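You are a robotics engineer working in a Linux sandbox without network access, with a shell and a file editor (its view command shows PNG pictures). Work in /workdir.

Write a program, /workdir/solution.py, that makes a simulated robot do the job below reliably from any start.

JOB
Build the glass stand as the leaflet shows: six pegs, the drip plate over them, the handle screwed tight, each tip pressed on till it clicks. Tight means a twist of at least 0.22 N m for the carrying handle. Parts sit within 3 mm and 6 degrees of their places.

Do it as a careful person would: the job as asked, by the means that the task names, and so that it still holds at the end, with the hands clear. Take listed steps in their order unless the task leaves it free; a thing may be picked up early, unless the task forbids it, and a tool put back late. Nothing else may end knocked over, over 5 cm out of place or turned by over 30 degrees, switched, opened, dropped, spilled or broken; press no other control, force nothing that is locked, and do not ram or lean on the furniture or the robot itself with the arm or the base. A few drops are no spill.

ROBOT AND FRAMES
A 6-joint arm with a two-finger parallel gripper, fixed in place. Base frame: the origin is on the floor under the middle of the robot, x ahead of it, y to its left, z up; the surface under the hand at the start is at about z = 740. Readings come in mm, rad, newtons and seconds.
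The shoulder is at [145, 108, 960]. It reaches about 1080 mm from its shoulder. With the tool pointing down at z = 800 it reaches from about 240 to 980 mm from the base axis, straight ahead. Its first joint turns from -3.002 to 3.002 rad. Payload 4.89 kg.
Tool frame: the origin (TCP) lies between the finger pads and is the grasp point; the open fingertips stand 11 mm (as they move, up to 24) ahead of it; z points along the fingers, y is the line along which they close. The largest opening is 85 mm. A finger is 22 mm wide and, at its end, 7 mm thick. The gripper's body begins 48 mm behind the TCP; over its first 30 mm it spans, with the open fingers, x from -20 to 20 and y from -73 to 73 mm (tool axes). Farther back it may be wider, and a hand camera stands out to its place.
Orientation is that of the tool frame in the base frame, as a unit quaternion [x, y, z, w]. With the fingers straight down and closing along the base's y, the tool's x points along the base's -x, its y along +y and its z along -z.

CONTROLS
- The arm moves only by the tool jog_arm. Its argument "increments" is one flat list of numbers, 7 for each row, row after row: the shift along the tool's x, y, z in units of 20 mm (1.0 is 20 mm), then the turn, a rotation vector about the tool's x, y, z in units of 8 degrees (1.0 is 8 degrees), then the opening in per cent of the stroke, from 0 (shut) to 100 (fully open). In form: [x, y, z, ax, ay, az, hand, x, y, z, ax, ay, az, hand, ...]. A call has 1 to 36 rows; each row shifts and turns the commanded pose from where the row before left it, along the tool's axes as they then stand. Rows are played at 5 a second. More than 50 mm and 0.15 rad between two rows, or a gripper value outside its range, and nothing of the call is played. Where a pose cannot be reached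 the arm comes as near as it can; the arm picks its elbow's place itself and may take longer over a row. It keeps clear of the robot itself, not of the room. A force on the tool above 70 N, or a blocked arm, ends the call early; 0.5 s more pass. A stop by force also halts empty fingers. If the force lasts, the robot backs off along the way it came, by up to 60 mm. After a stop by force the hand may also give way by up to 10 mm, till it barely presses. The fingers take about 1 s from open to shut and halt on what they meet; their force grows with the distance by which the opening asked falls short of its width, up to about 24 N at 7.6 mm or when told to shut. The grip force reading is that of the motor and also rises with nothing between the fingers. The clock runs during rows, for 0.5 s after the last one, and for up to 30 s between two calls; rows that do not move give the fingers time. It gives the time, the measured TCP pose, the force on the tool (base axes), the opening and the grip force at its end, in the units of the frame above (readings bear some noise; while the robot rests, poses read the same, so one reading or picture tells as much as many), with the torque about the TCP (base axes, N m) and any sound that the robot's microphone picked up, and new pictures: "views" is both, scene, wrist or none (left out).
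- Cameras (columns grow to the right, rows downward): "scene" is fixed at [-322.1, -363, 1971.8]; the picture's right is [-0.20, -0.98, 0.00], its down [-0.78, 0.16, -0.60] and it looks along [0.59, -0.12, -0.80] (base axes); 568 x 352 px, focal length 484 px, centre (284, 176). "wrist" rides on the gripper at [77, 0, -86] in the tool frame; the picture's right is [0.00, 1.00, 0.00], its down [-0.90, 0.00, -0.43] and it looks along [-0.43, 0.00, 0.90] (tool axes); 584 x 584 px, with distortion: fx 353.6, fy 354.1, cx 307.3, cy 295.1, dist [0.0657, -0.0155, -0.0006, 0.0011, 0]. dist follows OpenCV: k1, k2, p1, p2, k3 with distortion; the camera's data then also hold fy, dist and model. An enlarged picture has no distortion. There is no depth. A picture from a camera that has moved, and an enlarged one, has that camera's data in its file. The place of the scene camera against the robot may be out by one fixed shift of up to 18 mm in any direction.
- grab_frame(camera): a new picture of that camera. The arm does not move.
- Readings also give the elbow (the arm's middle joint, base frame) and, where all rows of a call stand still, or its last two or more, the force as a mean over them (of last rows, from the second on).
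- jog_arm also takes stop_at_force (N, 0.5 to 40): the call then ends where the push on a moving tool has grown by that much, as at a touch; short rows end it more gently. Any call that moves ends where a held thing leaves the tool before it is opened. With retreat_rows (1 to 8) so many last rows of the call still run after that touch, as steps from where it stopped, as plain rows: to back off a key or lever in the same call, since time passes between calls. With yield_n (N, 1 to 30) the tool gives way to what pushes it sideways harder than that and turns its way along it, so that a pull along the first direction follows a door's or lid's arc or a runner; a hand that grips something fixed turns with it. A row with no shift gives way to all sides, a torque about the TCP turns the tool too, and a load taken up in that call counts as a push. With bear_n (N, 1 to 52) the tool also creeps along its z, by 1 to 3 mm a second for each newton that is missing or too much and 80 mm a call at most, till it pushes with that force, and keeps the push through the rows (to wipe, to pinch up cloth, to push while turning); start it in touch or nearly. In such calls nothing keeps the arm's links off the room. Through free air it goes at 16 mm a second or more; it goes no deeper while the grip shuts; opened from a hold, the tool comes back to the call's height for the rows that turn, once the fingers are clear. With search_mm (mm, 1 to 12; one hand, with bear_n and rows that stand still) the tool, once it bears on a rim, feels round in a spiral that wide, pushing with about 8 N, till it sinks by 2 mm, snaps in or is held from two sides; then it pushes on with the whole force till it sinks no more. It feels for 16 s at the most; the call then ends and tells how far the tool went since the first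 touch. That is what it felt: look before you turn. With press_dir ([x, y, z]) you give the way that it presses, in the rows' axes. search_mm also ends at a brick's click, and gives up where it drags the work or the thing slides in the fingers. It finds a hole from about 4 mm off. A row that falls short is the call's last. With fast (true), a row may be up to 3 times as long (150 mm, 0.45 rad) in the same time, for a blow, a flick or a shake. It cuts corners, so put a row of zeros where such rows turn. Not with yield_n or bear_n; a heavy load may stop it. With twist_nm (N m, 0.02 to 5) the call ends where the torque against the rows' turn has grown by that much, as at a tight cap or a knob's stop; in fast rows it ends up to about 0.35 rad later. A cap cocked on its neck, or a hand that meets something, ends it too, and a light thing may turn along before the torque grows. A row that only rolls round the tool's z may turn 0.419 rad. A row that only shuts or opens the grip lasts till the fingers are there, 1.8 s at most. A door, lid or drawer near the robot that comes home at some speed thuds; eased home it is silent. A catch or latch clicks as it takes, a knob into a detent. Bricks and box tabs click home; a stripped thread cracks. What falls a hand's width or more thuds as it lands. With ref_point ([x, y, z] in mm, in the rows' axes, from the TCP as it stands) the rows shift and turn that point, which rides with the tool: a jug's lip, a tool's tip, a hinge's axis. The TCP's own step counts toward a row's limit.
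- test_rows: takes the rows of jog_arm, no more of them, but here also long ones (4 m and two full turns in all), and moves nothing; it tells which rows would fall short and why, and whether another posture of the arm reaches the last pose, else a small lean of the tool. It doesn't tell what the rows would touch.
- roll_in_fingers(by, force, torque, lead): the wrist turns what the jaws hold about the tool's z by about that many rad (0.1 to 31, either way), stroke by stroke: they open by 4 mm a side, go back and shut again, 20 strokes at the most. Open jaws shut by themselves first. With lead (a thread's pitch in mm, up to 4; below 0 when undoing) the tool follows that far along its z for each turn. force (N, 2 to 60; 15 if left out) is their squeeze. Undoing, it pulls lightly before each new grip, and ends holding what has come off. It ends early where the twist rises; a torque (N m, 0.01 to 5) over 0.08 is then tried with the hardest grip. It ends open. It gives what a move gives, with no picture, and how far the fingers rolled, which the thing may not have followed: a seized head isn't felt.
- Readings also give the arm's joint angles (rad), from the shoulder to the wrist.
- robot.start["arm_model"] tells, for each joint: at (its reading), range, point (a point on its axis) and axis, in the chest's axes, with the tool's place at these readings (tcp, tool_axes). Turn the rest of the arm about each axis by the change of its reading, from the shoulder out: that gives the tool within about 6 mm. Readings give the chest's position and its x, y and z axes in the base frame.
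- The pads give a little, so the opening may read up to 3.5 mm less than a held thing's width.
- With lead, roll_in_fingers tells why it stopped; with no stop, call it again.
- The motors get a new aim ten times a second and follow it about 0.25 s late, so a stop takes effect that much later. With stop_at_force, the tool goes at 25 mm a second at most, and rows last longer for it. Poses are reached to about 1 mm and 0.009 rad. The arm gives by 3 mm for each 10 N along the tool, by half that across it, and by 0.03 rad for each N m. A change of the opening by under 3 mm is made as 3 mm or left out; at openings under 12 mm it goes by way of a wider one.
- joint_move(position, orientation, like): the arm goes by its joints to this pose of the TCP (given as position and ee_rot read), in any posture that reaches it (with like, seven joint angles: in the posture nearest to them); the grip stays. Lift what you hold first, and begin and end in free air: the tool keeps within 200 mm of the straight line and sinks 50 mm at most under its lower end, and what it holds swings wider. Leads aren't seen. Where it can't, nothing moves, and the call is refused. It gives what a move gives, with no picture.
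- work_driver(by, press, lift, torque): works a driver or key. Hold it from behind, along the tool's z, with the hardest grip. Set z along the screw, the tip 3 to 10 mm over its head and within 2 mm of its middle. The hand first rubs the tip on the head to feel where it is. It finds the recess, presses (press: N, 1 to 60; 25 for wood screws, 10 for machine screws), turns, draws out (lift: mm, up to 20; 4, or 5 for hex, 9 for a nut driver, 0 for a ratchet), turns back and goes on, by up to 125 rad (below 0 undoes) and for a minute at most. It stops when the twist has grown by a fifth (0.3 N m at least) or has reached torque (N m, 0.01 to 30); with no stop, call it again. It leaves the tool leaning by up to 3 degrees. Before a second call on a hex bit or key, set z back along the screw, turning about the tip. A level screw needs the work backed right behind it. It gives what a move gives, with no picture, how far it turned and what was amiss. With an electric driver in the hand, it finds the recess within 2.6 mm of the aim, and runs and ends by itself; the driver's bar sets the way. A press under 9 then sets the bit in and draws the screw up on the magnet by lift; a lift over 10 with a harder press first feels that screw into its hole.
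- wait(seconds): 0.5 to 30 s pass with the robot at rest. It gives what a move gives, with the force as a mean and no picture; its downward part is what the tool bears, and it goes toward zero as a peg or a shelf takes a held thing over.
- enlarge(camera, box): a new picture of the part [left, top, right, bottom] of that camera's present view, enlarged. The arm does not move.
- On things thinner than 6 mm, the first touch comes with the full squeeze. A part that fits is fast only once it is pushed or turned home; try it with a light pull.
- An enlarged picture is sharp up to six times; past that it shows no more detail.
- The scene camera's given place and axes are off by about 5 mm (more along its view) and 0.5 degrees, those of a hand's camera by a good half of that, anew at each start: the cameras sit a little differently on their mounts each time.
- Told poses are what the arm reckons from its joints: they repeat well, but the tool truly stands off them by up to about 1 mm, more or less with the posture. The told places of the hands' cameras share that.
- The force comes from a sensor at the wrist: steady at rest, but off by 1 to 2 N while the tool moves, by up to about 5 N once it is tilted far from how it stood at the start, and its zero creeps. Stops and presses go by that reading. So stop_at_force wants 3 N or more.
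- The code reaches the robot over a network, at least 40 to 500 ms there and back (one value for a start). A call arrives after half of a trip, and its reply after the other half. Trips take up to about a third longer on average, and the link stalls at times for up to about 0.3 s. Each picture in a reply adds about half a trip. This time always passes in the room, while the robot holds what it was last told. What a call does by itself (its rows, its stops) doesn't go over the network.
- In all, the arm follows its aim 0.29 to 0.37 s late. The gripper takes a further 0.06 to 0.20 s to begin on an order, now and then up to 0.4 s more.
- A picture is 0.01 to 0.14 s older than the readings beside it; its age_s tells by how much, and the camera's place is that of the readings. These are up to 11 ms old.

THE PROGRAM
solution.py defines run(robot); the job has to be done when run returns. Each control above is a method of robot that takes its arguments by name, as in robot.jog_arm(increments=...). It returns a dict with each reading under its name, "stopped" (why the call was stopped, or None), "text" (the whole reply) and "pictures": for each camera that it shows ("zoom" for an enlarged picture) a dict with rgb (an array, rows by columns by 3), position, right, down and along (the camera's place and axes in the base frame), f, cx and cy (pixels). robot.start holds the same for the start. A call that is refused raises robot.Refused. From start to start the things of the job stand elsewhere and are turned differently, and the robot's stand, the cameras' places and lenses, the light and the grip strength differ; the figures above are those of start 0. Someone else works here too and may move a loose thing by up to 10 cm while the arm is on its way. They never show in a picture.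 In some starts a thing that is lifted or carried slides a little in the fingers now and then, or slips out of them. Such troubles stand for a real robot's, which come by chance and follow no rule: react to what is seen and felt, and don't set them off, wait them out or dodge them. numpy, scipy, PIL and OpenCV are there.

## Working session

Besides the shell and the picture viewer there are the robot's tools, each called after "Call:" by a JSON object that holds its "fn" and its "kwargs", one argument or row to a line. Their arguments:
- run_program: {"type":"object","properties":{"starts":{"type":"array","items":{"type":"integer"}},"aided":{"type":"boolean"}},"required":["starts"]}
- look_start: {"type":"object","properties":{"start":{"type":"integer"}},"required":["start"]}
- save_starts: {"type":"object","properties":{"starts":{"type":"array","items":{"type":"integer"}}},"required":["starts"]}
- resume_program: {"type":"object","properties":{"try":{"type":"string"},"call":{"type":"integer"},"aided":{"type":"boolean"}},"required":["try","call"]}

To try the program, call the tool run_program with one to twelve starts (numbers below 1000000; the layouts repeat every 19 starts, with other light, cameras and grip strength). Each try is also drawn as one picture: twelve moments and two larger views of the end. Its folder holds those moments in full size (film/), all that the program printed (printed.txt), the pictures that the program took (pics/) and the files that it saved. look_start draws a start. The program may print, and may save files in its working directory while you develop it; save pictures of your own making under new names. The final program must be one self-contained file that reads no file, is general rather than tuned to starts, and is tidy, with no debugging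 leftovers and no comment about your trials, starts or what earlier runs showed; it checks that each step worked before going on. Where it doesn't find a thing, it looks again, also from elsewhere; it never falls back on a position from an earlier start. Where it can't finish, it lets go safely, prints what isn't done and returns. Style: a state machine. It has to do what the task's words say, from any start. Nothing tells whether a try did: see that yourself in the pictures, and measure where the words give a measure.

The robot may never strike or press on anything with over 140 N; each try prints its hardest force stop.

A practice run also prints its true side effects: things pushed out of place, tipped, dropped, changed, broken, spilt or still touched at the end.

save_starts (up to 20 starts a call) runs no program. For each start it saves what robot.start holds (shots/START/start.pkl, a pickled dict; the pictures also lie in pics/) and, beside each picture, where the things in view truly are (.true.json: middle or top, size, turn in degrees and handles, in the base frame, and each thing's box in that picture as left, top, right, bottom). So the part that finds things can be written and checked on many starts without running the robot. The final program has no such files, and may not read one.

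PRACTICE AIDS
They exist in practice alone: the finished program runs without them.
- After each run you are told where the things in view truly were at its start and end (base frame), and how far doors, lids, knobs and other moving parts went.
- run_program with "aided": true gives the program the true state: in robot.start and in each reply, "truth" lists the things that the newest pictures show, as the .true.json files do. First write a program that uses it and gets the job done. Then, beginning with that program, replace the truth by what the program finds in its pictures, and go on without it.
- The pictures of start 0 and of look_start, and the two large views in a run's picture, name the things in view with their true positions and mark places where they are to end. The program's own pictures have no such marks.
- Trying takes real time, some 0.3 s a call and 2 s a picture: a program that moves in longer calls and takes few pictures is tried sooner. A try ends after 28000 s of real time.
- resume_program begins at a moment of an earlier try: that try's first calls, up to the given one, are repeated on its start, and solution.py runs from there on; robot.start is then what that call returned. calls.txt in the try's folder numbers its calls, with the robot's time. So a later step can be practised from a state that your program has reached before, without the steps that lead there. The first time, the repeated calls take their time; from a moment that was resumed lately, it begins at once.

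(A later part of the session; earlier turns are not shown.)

```bash
cd /workdir; ls runs | tail -45; cat montage.py; sed -n 1195,1693p solution.py
```

```text
032_start219
032_start220
032_start221
032_start222
032_start223
032_start224
032_start225
032_start226
032_start227
033_start228
033_start229
033_start230
033_start231
033_start232
033_start233
033_start234
033_start235
033_start236
033_start237
033_start238
033_start239
034_start240
034_start241
034_start242
034_start243
034_start244
034_start245
034_start246
034_start247
034_start248
034_start249
034_start250
034_start251
035_start252
035_start253
035_start254
035_start255
035_start256
035_start257
035_start258
035_start259
035_start260
035_start261
035_start262
035_start263
import cv2, numpy as np, sys
def montage(files, cols, out, scale=1.0):
    ims=[cv2.imread(f) if isinstance(f,str) else f for f in files]
    h=max(i.shape[0] for i in ims); w=max(i.shape[1] for i in ims)
    rows=(len(ims)+cols-1)//cols
    M=np.zeros((rows*h,cols*w,3),np.uint8)
    for k,i in enumerate(ims):
        M[k//cols*h:k//cols*h+i.shape[0],k%cols*w:k%cols*w+i.shape[1]]=i
    if scale!=1: M=cv2.resize(M,None,fx=scale,fy=scale,interpolation=cv2.INTER_AREA if scale<1 else cv2.INTER_CUBIC)
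    cv2.imwrite(out,M)
if __name__=='__main__':
    montage(sys.argv[4:],int(sys.argv[2]),sys.argv[1],float(sys.argv[3]))

# ---------------------------------------------------------------- the job

class State(Enum):
    LOCATE = "locate"
    CALIBRATE = "calibrate"
    SURVEY = "survey"
    CHOOSE = "choose"
    FETCH = "fetch"
    SET_DOWN = "set_down"
    SET_PEG = "set_peg"
    SET_PLATE = "set_plate"
    SET_HANDLE = "set_handle"
    TIGHTEN = "tighten"
    SET_TIP = "set_tip"
    PRESS_HOME = "press_home"
    RECOVER = "recover"
    LEAVE = "leave"
    END = "end"


@dataclass(frozen=True)
class Step:
    """How a part goes into the stand.

    A light push leaves it at rest above its seat, give or take the slack. It begins to enter at
    entry above that, and it is measured at hover above that. The hand may tilt by so much.
    """
    state: State
    rest: float
    slack: float
    entry: float
    hover: float
    tilt: float


STEPS = {PEG: Step(State.SET_PEG, 0, 7.5, PEG_SPIGOT, 25, 0.6),
         PLATE: Step(State.SET_PLATE, 0, 4, PEG_TOP - PLATE_SEAT, 15, 0.2),
         HANDLE: Step(State.SET_HANDLE, THREAD_LENGTH, 3.5, STUD_HEIGHT - HANDLE_SEAT - THREAD_LENGTH, 25, 0.2),
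         TIP: Step(State.SET_TIP, 6, 6, PEG_TOP - TIP_SEAT - 6, 45, 0.6)}
OVERVIEW = 360.0
TIGHT_ENOUGH, TIGHT_AIM = 0.3, 0.42
MOST_TROUBLES = 20


class Job:
    """The state machine. Each state is a method that returns the next state or raises Trouble."""

    def __init__(self, robot):
        self.arm = Arm(robot)
        self.bench = Bench()
        self.planner = Planner(self.arm.linkage, self.bench)
        self.calibrated = False
        self.surveyed_for = None
        self.target = None
        self.held = self.hold = self.grip = self.taken_at = None
        self.tried = []
        self.troubles = 0

    def run(self):
        state = State.LOCATE
        while state is not State.END:
            try:
                state = getattr(self, state.value)()
            except (Trouble, ValueError, self.arm.robot.Refused) as trouble:
                print(f"{state.value}: {trouble}")
                state = self.after_trouble(state)
        self.report()

    def after_trouble(self, state):
        """Notes what was tried, so that something else is tried next, and picks the next state."""
        self.troubles += 1
        self.planner.failed += self.tried
        self.tried = []
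        if state is State.FETCH:
            self.bench.missed.append(replace(self.target))
        if state is State.LEAVE:
            return State.END
        return State.RECOVER if self.troubles < MOST_TROUBLES else State.LEAVE

    def report(self):
        bench = self.bench
        left = [f"{len(bench.vacant(kind))} x {kind.name}" for kind in STEPS if bench.vacant(kind)]
        if bench.fitted[HANDLE] and not bench.tight:
            left.append("screwing the handle tight")
        if bench.fitted[TIP] - bench.clicked:
            left.append(f"pressing home {len(bench.fitted[TIP] - bench.clicked)} x tip")
        print("Not done: " + ", ".join(left) + "." if left else "The glass stand is built.")

    # Moves that the states share.

    def travel(self, stances, hover=0.0, opening=None):
        """Goes to hover above the first of these stances to which there is a clear way, and returns that one."""
        arm = self.arm
        load = moved(self.held.kind.balls, self.hold) if self.held else np.zeros((0, 4))
        for stance in stances[:12]:
            self.tried.append(stance)
            route = self.planner.route(arm.stance, stance.raised(hover), max(arm.width, opening or 0), load)
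            if route and arm.can_follow(route + [stance, stance.raised(-20)]):
                if opening is not None and opening != arm.opening:
                    arm.move(route.pop(0))
                    arm.opening = opening
                arm.move(*route, pace=0.5 if self.held else 1.0)
                return stance
        raise NoWay("there is no clear way")

    def view_from(self, place, height, yaw):
        """A view from above a place or, if that is out of reach, from near it."""
        stance = Stance(at_height(place, self.bench.table + height), yaw)
        self.travel([stance.shifted(by * heading(bearing(place))) for by in (0, -50, 50, -110, 110, 180)],
                    opening=STROKE)
        return self.arm.look()

    def views_from(self, stations):
        """The views from those of some (place, height, yaw) to which there is a way."""
        views = []
        for station in stations:
            with contextlib.suppress(NoWay):
                views.append(self.view_from(*station))
        if not views:
            raise Trouble("there is no way to a place to look from")
        return views

    def rise(self):
        """Goes straight up as far as the arm easily can, and on to the height of the overview, fingers down."""
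        arm, linkage, top = self.arm, self.arm.linkage, self.bench.table + OVERVIEW
        for goal in map(arm.stance.at_height, np.arange(top, arm.stance.p[2] + 5, -30)):
            if linkage.ease([goal])[0] > linkage.least_ease(arm.stance) and arm.can_follow([goal]):
                arm.move(goal)
                break
        plumb = Stance(at_height(arm.stance.p, top), arm.stance.yaw)
        with contextlib.suppress(NoWay):
            self.travel([plumb.shifted(by * heading(bearing(plumb.p))) for by in (0, -100, 100, -200, 200, -300)])

    def touch(self, top):
        """Feels with shut fingers for a top near this point, and returns how much higher it is."""
        arm, expected = self.arm, top + UP * fingertip(0)
        options = [(Stance(expected + 8 * UP, yaw), 0) for yaw in yaws_at(top)]
        arm.settle(self.travel(self.planner.rank(options, 0, arm.stance.yaw, 7), 7, opening=0).raised(7), np.zeros(3))
        if not arm.feel(expected[2] - 12, force=4, step=2):
            raise Trouble("the fingers felt nothing where they should")
        return arm.tool.p[2] - expected[2]

    def push_to_click(self, seated):
        """Pushes ever harder on a tip, which is home at this height of the TCP, and eases off again."""
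        arm, clicks = self.arm, self.arm.clicks
        for force in (15, 24, 34):
            goal = arm.stance.at_height(seated - ARM_GIVE * force)
            arm.play(arm.stance.line_to(goal, 2, 1) + [goal] * 2)
            if arm.clicks > clicks or arm.tool.p[2] < seated + 1.5:
                break
        arm.move(arm.stance.at_height(arm.tool.p[2]))

    def holding(self):
        return self.held is not None and self.arm.width > self.grip.width - GRIP_GIVE

    def check_hold(self):
        if not self.holding():
            raise Trouble(f"the {self.held.kind.name} has left the fingers")

    def let_go(self, opening=None):
        self.arm.set_opening(opening or self.grip.opening)
        self.arm.resume()
        self.held = None

    def look_at_hold(self):
        """Measures how the part sits in the fingers. Returns the view and how far its foot had moved.

        A slide along the line of sight hardly shows, so it is believed only if it fits clearly better.
        """
        self.check_hold()
        kind, view, expected = self.held.kind, self.arm.look(), self.arm.tool @ self.hold
        doubt = {PLATE: (3, 3, 3, 0.03, 0.03, 0.05), TIP: (3, 0.5, 2, 0, 0, 0)}.get(kind, (2, 0.5, 3, 0.005, 0.05, 0))

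        def best_fit(guesses):
            return max((fit_part([view], kind.shape, Pose(expected.p - sag * UP, expected.R), doubt, self.grip.height,
                                 spans) for sag, spans in guesses), key=lambda fit: fit[1])

        stayed, slid = best_fit([(0, NARROW), (0, WIDE)]), best_fit((sag, WIDE) for sag in (-7, 7, 14, 21))
        pose, quality = slid if slid[1] > stayed[1] + 0.1 else stayed
        if quality < kind.least_fit:
            raise Trouble(f"the {kind.name} is not seen in the fingers as it was taken")
        self.hold = self.arm.tool.inverse() @ pose
        view.hide_part(kind, pose)
        return view, np.linalg.norm(pose.p - expected.p)

    def bring(self, options, hover):
        """Carries the part to hover above the best of some (foot, yaw, drawback), and measures it there.

        Returns the chosen foot, the yaw and the last view.
        """
        for _ in range(3):
            stances = [(placing(self.hold, foot, yaw), drawback) for foot, yaw, drawback in options]
            chosen = self.travel(self.planner.rank(stances, self.grip.opening, self.arm.stance.yaw, hover), hover)
            foot = chosen.pose.apply(self.hold.p)
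            view, slide = self.look_at_hold()
            if slide < 5:
                break
        return foot, chosen.yaw, view

    def lower(self, stance, step, insist):
        """Lowers the part to this stance, and returns whether it got there.

        It is pushed harder only once it has entered; the plate then still has to find the stud.
        If told to insist, it also tries all round the stance.
        """
        arm = self.arm
        pushes = [(5, 0), (10, 0)] + [(5, 3), (20, 0)] * (self.held.kind is PLATE)
        for offset in [np.zeros(3), *ring(3, 0, count=6 * insist)]:
            arm.settle(stance.shifted(offset).raised(step.entry + 5), self.hold.p)
            for force, search in pushes:
                if search:
                    arm.bear(12, search_mm=search)
                    arm.resume()
                met = arm.feel(stance.p[2] - step.slack - 5, force, step=3)
                self.check_hold()
                above = arm.tool.p[2] - stance.p[2]
                if not met or above < step.slack:
                    return met
                if above > step.entry - 4:
                    break
            arm.move(arm.stance.at_height(stance.p[2] + step.entry + 5), pace=0.5)
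        return False

    def plate_yaw(self):
        """A yaw at which the held plate's holes are over the pegs."""
        return self.bench.base.yaw - (Stance(UP, 0).pose @ self.hold).yaw

    def insert(self, place, yaws):
        """Carries the part above its seat, measures both and lowers it; where it snags, from another side.

        yaws are the (yaw, drawback) pairs to choose from. Returns the stance that it was lowered to.
        """
        bench, kind = self.bench, self.held.kind
        step = STEPS[kind]
        for attempt in range(4):
            expected = bench.seat(kind, place).at(step.rest)
            _, yaw, view = self.bring([(expected, *choice) for choice in yaws], step.entry + step.hover)
            if kind is PLATE:
                yaw += wrap(self.plate_yaw() - yaw, SIXTH)
            elif not bench.follow_stand([view], error=0.5):
                raise Trouble("the stand is no longer where it was")
            foot = bench.seat(kind, place).at(step.rest)
            stance = placing(self.hold, foot, yaw)
            if apart(foot, expected) < 5 and self.lower(stance, step, insist=attempt > 0):
                bench.fitted[kind].add(place)
                return stance
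            yaws = [(other, drawback + 10 * (abs(other - yaw) < 0.6)) for other, drawback in yaws]
        raise Trouble(f"the {kind.name} did not go down to its seat")

    def ways_to_take(self, thing):
        return self.planner.ways_to_take(thing, self.arm.stance.yaw)

    def approach(self, thing):
        """Hovers over a thing and measures it, till it stays where it was seen. Returns the grip and the stance."""
        for _ in range(3):
            ways, before = self.ways_to_take(thing), thing.pose
            if not ways:
                raise Trouble(f"there is no room to take the {thing.kind.name}")
            chosen = self.travel([stance for _, stance in ways], ways[0][0].hover, ways[0][0].opening)
            grip = next(grip for grip, stance in ways if stance is chosen)
            views = [self.arm.look()]
            pose, quality = fit_resting(views, thing.kind, before, WIDE)
            if quality < thing.kind.least_fit or thing.kind.likeness(views, pose) < 0.4:
                raise Trouble(f"the {thing.kind.name} is no longer where it was seen")
            thing.pose = pose
            if apart(pose.at(grip.height), before.at(grip.height)) < 4 and pose.axis @ before.axis > 0.97:
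                return grip, min((stance for other, stance, _ in grasps(thing, self.bench.table) if other == grip),
                                 key=lambda stance: np.abs(stance.angles - chosen.angles).sum())
        raise Trouble(f"the views of the {thing.kind.name} do not agree")

    def reach_round(self, thing, stance):
        """Lowers the open fingers round a thing. The force reading is rough, so it takes two stops to give up."""
        for _ in range(2):
            if not self.arm.feel(stance.p[2], step=5) or self.arm.tool.p[2] < stance.p[2] + 3:
                return
        raise Trouble(f"the fingers met something on their way to the {thing.kind.name}")

    def close_on(self, thing, grip):
        """Shuts the fingers on a thing and checks by their width that they hold it."""
        arm = self.arm
        arm.set_opening(0)
        if not -GRIP_GIVE < arm.width - grip.width < 2:
            raise Trouble(f"the fingers closed to {arm.width:.1f} mm on the {thing.kind.name}")
        self.held, self.grip, self.hold = thing, grip, arm.tool.inverse() @ thing.pose
        if thing.kind is not PLATE:
            axis = unit(self.hold.axis * [1, 0, 1])
            self.hold = Pose(self.hold.at(grip.height) * [1, 0, 1] - axis * grip.height,
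                             np.column_stack([np.cross([0, 1, 0], axis), [0, 1, 0], axis]))

    def take_knob(self, yaw):
        arm, grip = self.arm, UPRIGHT_GRIPS[HANDLE]
        handle = Thing(HANDLE, self.bench.seat(HANDLE))
        stance = Stance(handle.pose.at(grip.height + grip.depth + 2), yaw)
        if apart(arm.stance.p, stance.p) > 6 or arm.opening != grip.opening:
            self.travel([stance], grip.hover, grip.opening)
            self.reach_round(handle, stance)
        arm.settle(stance, np.zeros(3))
        self.close_on(handle, grip)

    def screw(self, yaw):
        """Turns the held handle to this yaw or till it bites, and then in small steps. Returns the twist reached."""
        arm, rest, most = self.arm, self.arm.twist, 0.0
        bitten = arm.play(arm.stance.line_to(replace(arm.stance, yaw=yaw), 1, 0.2), bear_n=4, twist_nm=0.15)
        arm.resume()
        for _ in range(10 if bitten else 0):
            arm.play([replace(arm.stance, yaw=arm.stance.yaw - 0.05)] * 2)
            rising, most = arm.twist - rest > most, max(most, arm.twist - rest)
            if most > (TIGHT_AIM if rising else TIGHT_ENOUGH):
                break
        return most

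    def put_back(self):
        """Sets down what the fingers still hold, if it can be done where it was taken, opens them and rises."""
        arm, origin, self.taken_at = self.arm, self.taken_at, None
        arm.ease_off()
        if self.holding() and origin:
            self.travel([origin], 45)
            if self.held.kind is PEG:
                self.lower(placing(self.hold, self.held.pose.p, origin.yaw), STEPS[PEG], insist=True)
        if self.holding():
            arm.feel(self.bench.table, step=3)
        self.let_go(arm.opening or min(arm.width + 18, STROKE))
        self.rise()

    # The states.

    def locate(self):
        """Finds the base from above, first where the scene camera suggests it."""
        bench = self.bench
        bench.base = None
        self.rise()
        scene = self.arm.look("scene")
        hints = wheel_spots([scene], Grid((300, 0), 900, 6), bench.table, BASE)
        places = [hint for hint in hints if 350 < np.linalg.norm(hint) < 900]
        for place in places + [600 * heading(angle) for angle in (-0.7, -1.4, 0, 0.7, 1.4)]:
            with contextlib.suppress(NoWay):
                view = self.view_from(place, OVERVIEW, bearing(place))
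                bench.base = find_wheel([view], Grid(place, 400, 3), bench.table, BASE)
            if bench.base is not None:
                return State.CALIBRATE
        raise Trouble("the base was not found")

    def calibrate(self):
        """Feels the base's height, and fits its place and the camera's seat to views from all round."""
        arm, bench = self.arm, self.bench
        centre, ahead = bench.base.p, bearing(bench.base.p)
        stations = (1.7, 60, 300), (1.7, 0, 180), (-2.0, 0, 180), (-2.0, 60, 300), (0, 0, 180)
        views = self.views_from((centre + back * heading(ahead + yaw), height, ahead + yaw)
                                for yaw, back, height in stations)
        table = bench.table + self.touch(centre + 45 * heading(ahead) + UP * BASE_HEIGHT)
        pose, quality = fit_part(views, BASE.shape, Pose(at_height(centre, table), bench.base.R), (5, 5, 0, 0, 0, 0.05),
                                 spans=WIDE, mount_doubt=(2.5, 2.5, 4, 0.004, 0.004, 0.004))
        if quality < 0.6:
            raise Trouble("the views of the base do not agree")
        bench.table, bench.base, arm.mount, self.calibrated = table, pose, views[0].mount, True
        return State.SURVEY

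    def survey(self):
        """Looks over the table and the stand; while something is missing, from further places too."""
        bench, views, found = self.bench, [], False
        ahead, reach = bearing(bench.base.p), np.linalg.norm(bench.base.p[:2])
        rounds = [[(reach - 30, angle, 1) for angle in (0.42, 0.08, -0.26, -0.6)],
                  [(reach + 90, angle, -1) for angle in (-0.5, -0.15, 0.2, 0.55)],
                  [(reach - 170, angle, 1) for angle in (0.8, 0.25, -0.35, -0.95)]]
        for stations in rounds:
            views += self.views_from((radius * heading(ahead + angle), OVERVIEW, ahead + angle + way * math.pi / 2)
                                     for radius, angle, way in stations)
            found = bench.follow_stand(views, error=3) or bench.find_stand(views)
            if found:
                bench.inspect(views)
                bench.chart(views)
                if not any(bench.short_of(kind) for kind in STEPS):
                    break
        if not found:
            raise Trouble("the stand was not found")
        self.surveyed_for = bench.needed()
        return State.CHOOSE

    def choose(self):
        """Picks the next part by the leaflet's order or, if there is no room to take one, a tip that is in the way."""
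        bench, kind, self.tried = self.bench, self.bench.needed(), []
        if bench.fitted[HANDLE] and not bench.tight:
            return State.TIGHTEN
        if kind is not self.surveyed_for:
            return State.SURVEY
        if kind is None:
            return State.PRESS_HOME if bench.fitted[TIP] - bench.clicked else State.LEAVE
        parts = sorted((thing for thing in bench.loose if thing.kind is kind),
                       key=lambda thing: (bench.misses(thing), not thing.upright, apart(thing.middle, bench.base.p)))
        if not parts:
            raise Trouble(f"no {kind.name} was found")
        tips = [thing for thing in bench.loose if thing.kind is TIP and apart(thing.middle, parts[0].middle) < 100]
        self.target = next(filter(self.ways_to_take, parts + tips), parts[0])
        return State.FETCH

    def fetch(self):
        """Takes the chosen part."""
        arm, thing = self.arm, self.target
        grip, stance = self.approach(thing)
        arm.settle(stance.raised(min(grip.hover, 42)), UP * grip.depth)
        self.reach_round(thing, stance)
        self.close_on(thing, grip)
        self.bench.loose.remove(thing)
        self.taken_at = stance
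        if thing.kind is self.bench.needed() and abs(upright_tilt(self.hold)) < STEPS[thing.kind].tilt:
            return STEPS[thing.kind].state
        return State.SET_DOWN

    def set_down(self):
        """Leaves the part at a free place: out of the way, or where it can be taken as its step needs."""
        arm, bench, kind = self.arm, self.bench, self.held.kind
        away = 0 if kind is bench.needed() else 200
        foot, yaw, _ = self.bring(self.planner.places_to_leave(self.held, self.hold, away), 45)
        stance = placing(self.hold, foot, yaw)
        arm.move(stance.raised(12), pace=0.5)
        if not arm.feel(stance.p[2] - 10, force=4, step=2) or arm.tool.p[2] > stance.p[2] + 8:
            raise Trouble(f"the {kind.name} did not come down on the table")
        self.check_hold()
        left = stance.pose @ self.hold
        pose = Pose.upright(foot, left.yaw) if left.lean < 0.5 else Pose.along(foot, left.axis)
        bench.loose.append(Thing(kind, pose))
        self.let_go(max(self.grip.opening, UPRIGHT_GRIPS[kind].opening))
        return State.CHOOSE

    def set_peg(self):
        bench = self.bench
        place = max(bench.vacant(PEG), key=lambda place: apart(bench.seat(PEG, place).p, self.taken_at.p))
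        self.insert(place, [(yaw, 0) for yaw in yaws_at(bench.base.p)])
        self.let_go()
        return State.CHOOSE

    def set_plate(self):
        self.insert(0, [(yaw, 0) for yaw in yaws_at(self.bench.base.p, SIXTH, self.plate_yaw())])
        self.let_go()
        return State.CHOOSE

    def set_handle(self):
        centre = self.bench.base.p
        self.insert(0, [(yaw, 0) for yaw in yaws_at(centre) if yaw > bearing(centre) + 1])
        self.taken_at = None
        return State.TIGHTEN

    def tighten(self):
        """Turns the handle stroke by stroke till it is tight, and feels whether it is down."""
        bench = self.bench
        swing = self.arm.reply["joint angles"][0] if self.held else bearing(bench.base.p) - 0.25
        self.taken_at = None
        for _ in range(9):
            if self.held is None:
                self.take_knob(swing + 2.6)
            twist = self.screw(swing - 2.3)
            self.let_go()
            if twist > TIGHT_ENOUGH:
                break
        else:
            raise Trouble("the handle does not get tight")
        if self.touch(bench.seat(HANDLE).at(HANDLE_LENGTH)) > 3:
            raise Trouble("the handle is not down on the plate")
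        print(f"The handle is screwed down with {twist:.2f} N m.")
        bench.tight = True
        return State.CHOOSE

    def set_tip(self):
        arm, bench, clicks = self.arm, self.bench, self.arm.clicks
        place = max(bench.vacant(TIP), key=lambda place: np.linalg.norm(bench.seat(TIP, place).p[:2]))
        seat = bench.seat(TIP, place).p
        outward = bearing(seat - bench.base.p)
        stance = self.insert(place, [(yaw, 4 * abs(wrap(yaw - outward))) for yaw in yaws_at(seat)])
        self.taken_at = None
        self.push_to_click(stance.p[2] - STEPS[TIP].rest)
        self.let_go()
        if arm.clicks > clicks:
            bench.clicked.add(place)
        return State.CHOOSE

    def press_home(self):
        """Presses with shut fingers on a tip that is on its peg but was not heard to click."""
        bench = self.bench
        place = min(bench.fitted[TIP] - bench.clicked)
        top = bench.seat(TIP, place).at(TIP_HEIGHT)
        self.touch(top)
        self.push_to_click(top[2] + fingertip(0))
        if self.arm.tool.p[2] > top[2] + fingertip(0) + 2.5:
            raise Trouble("a tip does not go home")
        bench.clicked.add(place)
        return State.CHOOSE

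    def recover(self):
        self.put_back()
        return State.SURVEY if self.calibrated else State.LOCATE

    def leave(self):
        self.put_back()
        return State.END


def run(robot):
    Job(robot).run()
```

```bash
cd /workdir; for s in 254 255 259; do d=runs/035_start$s; echo "== $d"; ls $d; cat $d/printed.txt; ls $d/pics/*.png | wc -l; done; cut -c1-170 runs/035_start254/calls.txt | head -20
```

```text
== runs/035_start254
calls.txt
film
film.png
pics
printed.txt
solution.py
set_handle: the arm did not get where it was sent (stopped in row 6: the held thing left the tool; the commanded pose is now the measured one)
choose: no handle was found
The handle is screwed down with 0.45 N m.
The glass stand is built.
84
== runs/035_start255
calls.txt
film
film.png
pics
printed.txt
solution.py
The handle is screwed down with 0.45 N m.
fetch: the tip is no longer where it was seen
fetch: there is no clear way
fetch: there is no clear way
The glass stand is built.
81
== runs/035_start259
calls.txt
film
film.png
pics
printed.txt
solution.py
fetch: the fingers closed to 34.8 mm on the handle
The handle is screwed down with 0.45 N m.
The glass stand is built.
65
1 0.2 s test_rows
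2 2.4 s jog_arm
3 2.8 s test_rows
4 5.0 s jog_arm
5 5.5 s grab_frame
6 6.2 s test_rows
7 10.8 s jog_arm
8 11.2 s grab_frame
9 12.0 s test_rows
10 18.1 s jog_arm
11 18.5 s grab_frame
12 19.1 s test_rows
13 22.2 s jog_arm
14 22.6 s grab_frame
15 23.3 s test_rows
16 31.5 s jog_arm
17 34.8 s jog_arm
18 35.2 s grab_frame
19 35.9 s test_rows
20 39.0 s jog_arm
```

```bash
cd /workdir; for s in 254 255 259; do d=runs/035_start$s; echo "== $d"; ls $d/pics/*.png | xargs -n1 basename | tr '\n' ' '; echo; done
```

```text
== runs/035_start254
000_scene.png 000_wrist.png 006_scene.png 010_wrist.png 014_wrist.png 017_wrist.png 023_wrist.png 027_wrist.png 031_wrist.png 043_wrist.png 046_wrist.png 050_wrist.png 054_wrist.png 060_wrist.png 068_wrist.png 078_wrist.png 088_wrist.png 097_wrist.png 106_wrist.png 115_wrist.png 125_wrist.png 134_wrist.png 141_wrist.png 150_wrist.png 159_wrist.png 168_wrist.png 171_wrist.png 174_wrist.png 177_wrist.png 182_wrist.png 191_wrist.png 202_wrist.png 205_wrist.png 209_wrist.png 212_wrist.png 216_wrist.png 223_wrist.png 230_wrist.png 245_wrist.png 248_wrist.png 251_wrist.png 254_wrist.png 259_wrist.png 262_wrist.png 265_wrist.png 268_wrist.png 273_wrist.png 276_wrist.png 279_wrist.png 285_wrist.png 291_wrist.png 295_wrist.png 298_wrist.png 301_wrist.png 305_wrist.png 309_wrist.png 312_wrist.png 315_wrist.png 319_wrist.png 323_wrist.png 326_wrist.png 331_wrist.png 336_wrist.png 344_wrist.png 391_wrist.png 394_wrist.png 397_wrist.png 400_wrist.png 404_wrist.png 413_wrist.png 421_wrist.png 429_wrist.png 440_wrist.png 448_wrist.png 458_wrist.png 467_wrist.png 478_wrist.png 487_wrist.png 497_wrist.png 507_wrist.png 519_wrist.png 522_wrist.png 525_wrist.png 528_wrist.png 
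== runs/035_start255
000_scene.png 000_wrist.png 005_scene.png 008_wrist.png 012_wrist.png 015_wrist.png 020_wrist.png 024_wrist.png 028_wrist.png 042_wrist.png 045_wrist.png 049_wrist.png 052_wrist.png 057_wrist.png 065_wrist.png 068_wrist.png 078_wrist.png 088_wrist.png 097_wrist.png 106_wrist.png 115_wrist.png 125_wrist.png 134_wrist.png 143_wrist.png 149_wrist.png 159_wrist.png 167_wrist.png 170_wrist.png 173_wrist.png 176_wrist.png 181_wrist.png 191_wrist.png 200_wrist.png 203_wrist.png 207_wrist.png 210_wrist.png 214_wrist.png 224_wrist.png 231_wrist.png 239_wrist.png 294_wrist.png 298_wrist.png 301_wrist.png 304_wrist.png 308_wrist.png 317_wrist.png 327_wrist.png 336_wrist.png 344_wrist.png 353_wrist.png 362_wrist.png 371_wrist.png 381_wrist.png 391_wrist.png 399_wrist.png 408_wrist.png 411_wrist.png 415_wrist.png 418_wrist.png 436_wrist.png 439_wrist.png 442_wrist.png 445_wrist.png 464_wrist.png 467_wrist.png 470_wrist.png 473_wrist.png 477_wrist.png 480_wrist.png 483_wrist.png 486_wrist.png 491_wrist.png 494_wrist.png 497_wrist.png 504_wrist.png 517_wrist.png 526_wrist.png 538_wrist.png 541_wrist.png 544_wrist.png 547_wrist.png 
== runs/035_start259
000_scene.png 000_wrist.png 005_scene.png 009_wrist.png 013_wrist.png 016_wrist.png 021_wrist.png 025_wrist.png 029_wrist.png 041_wrist.png 044_wrist.png 048_wrist.png 052_wrist.png 057_wrist.png 068_wrist.png 078_wrist.png 088_wrist.png 095_wrist.png 103_wrist.png 112_wrist.png 122_wrist.png 131_wrist.png 138_wrist.png 146_wrist.png 155_wrist.png 163_wrist.png 166_wrist.png 169_wrist.png 172_wrist.png 177_wrist.png 186_wrist.png 197_wrist.png 200_wrist.png 204_wrist.png 207_wrist.png 211_wrist.png 226_wrist.png 229_wrist.png 232_wrist.png 235_wrist.png 240_wrist.png 249_wrist.png 256_wrist.png 264_wrist.png 267_wrist.png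 317_wrist.png 320_wrist.png 323_wrist.png 326_wrist.png 330_wrist.png 340_wrist.png 350_wrist.png 357_wrist.png 365_wrist.png 375_wrist.png 386_wrist.png 394_wrist.png 402_wrist.png 409_wrist.png 419_wrist.png 427_wrist.png 437_wrist.png 440_wrist.png 443_wrist.png 446_wrist.png 
```

View /workdir/runs/035_start254/film.png

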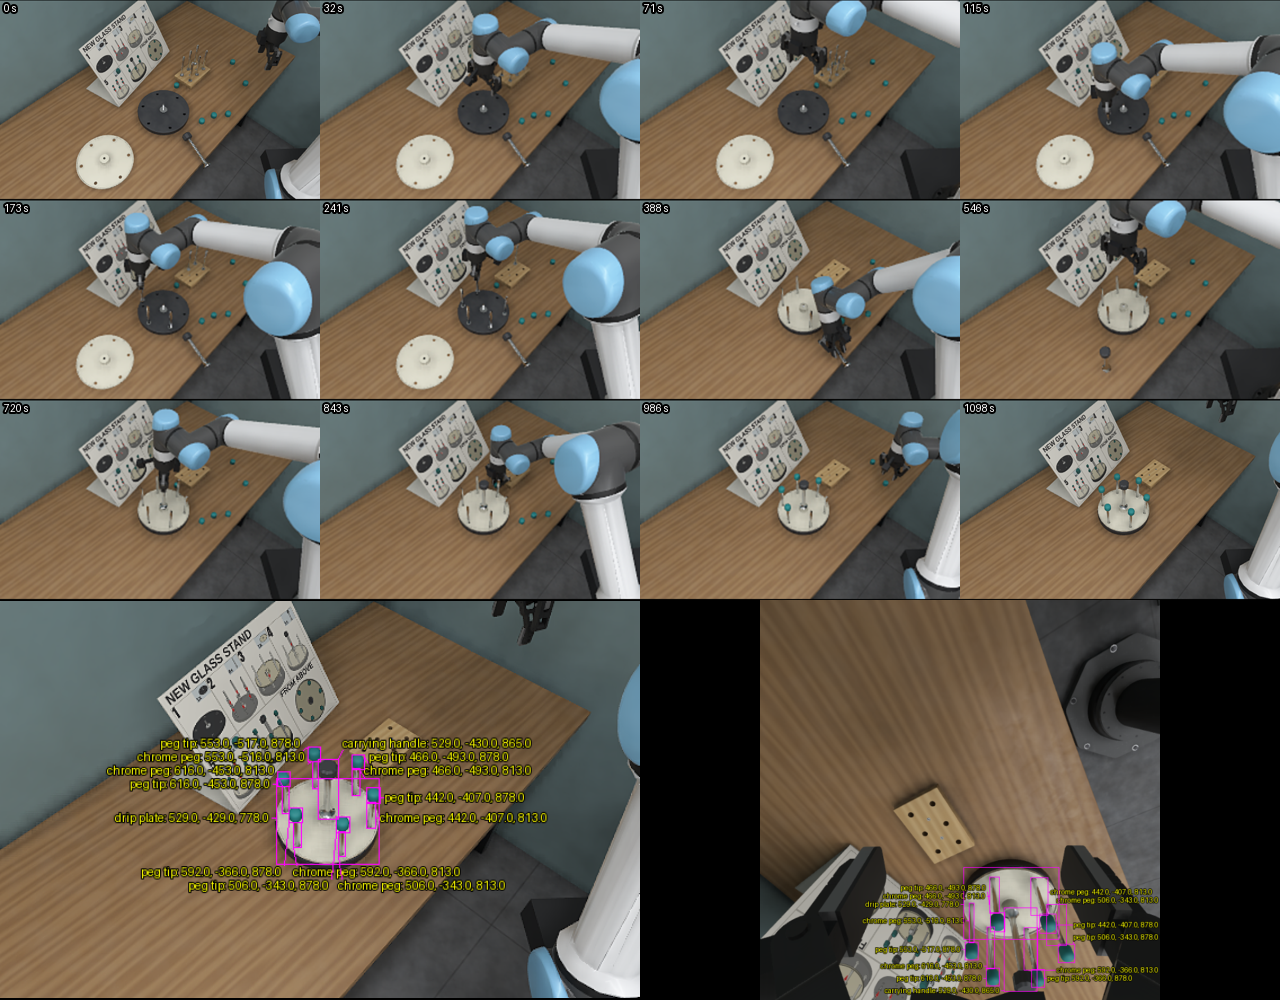

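```bash
cd /workdir; p=runs/035_start254/pics; python3 montage.py m1.png 5 0.45 $(for n in 216 223 230 245 248 251 254 259 262 265 268 273 276 279 285 291 295 298 301 336; do echo $p/${n}_wrist.png; done)
p=runs/035_start255/pics; python3 montage.py m2.png 5 0.45 $(for n in 294 298 301 304 399 408 411 415 418 436 439 442 445 464 467 470 473 497 504 517; do echo $p/${n}_wrist.png; done)
p=runs/035_start259/pics; python3 montage.py v1.png 4 0.55 $(for n in 197 200 204 207 211 226 229 232 235 240 249 256; do echo $p/${n}_wrist.png; done)
```

```text
(no output)
```

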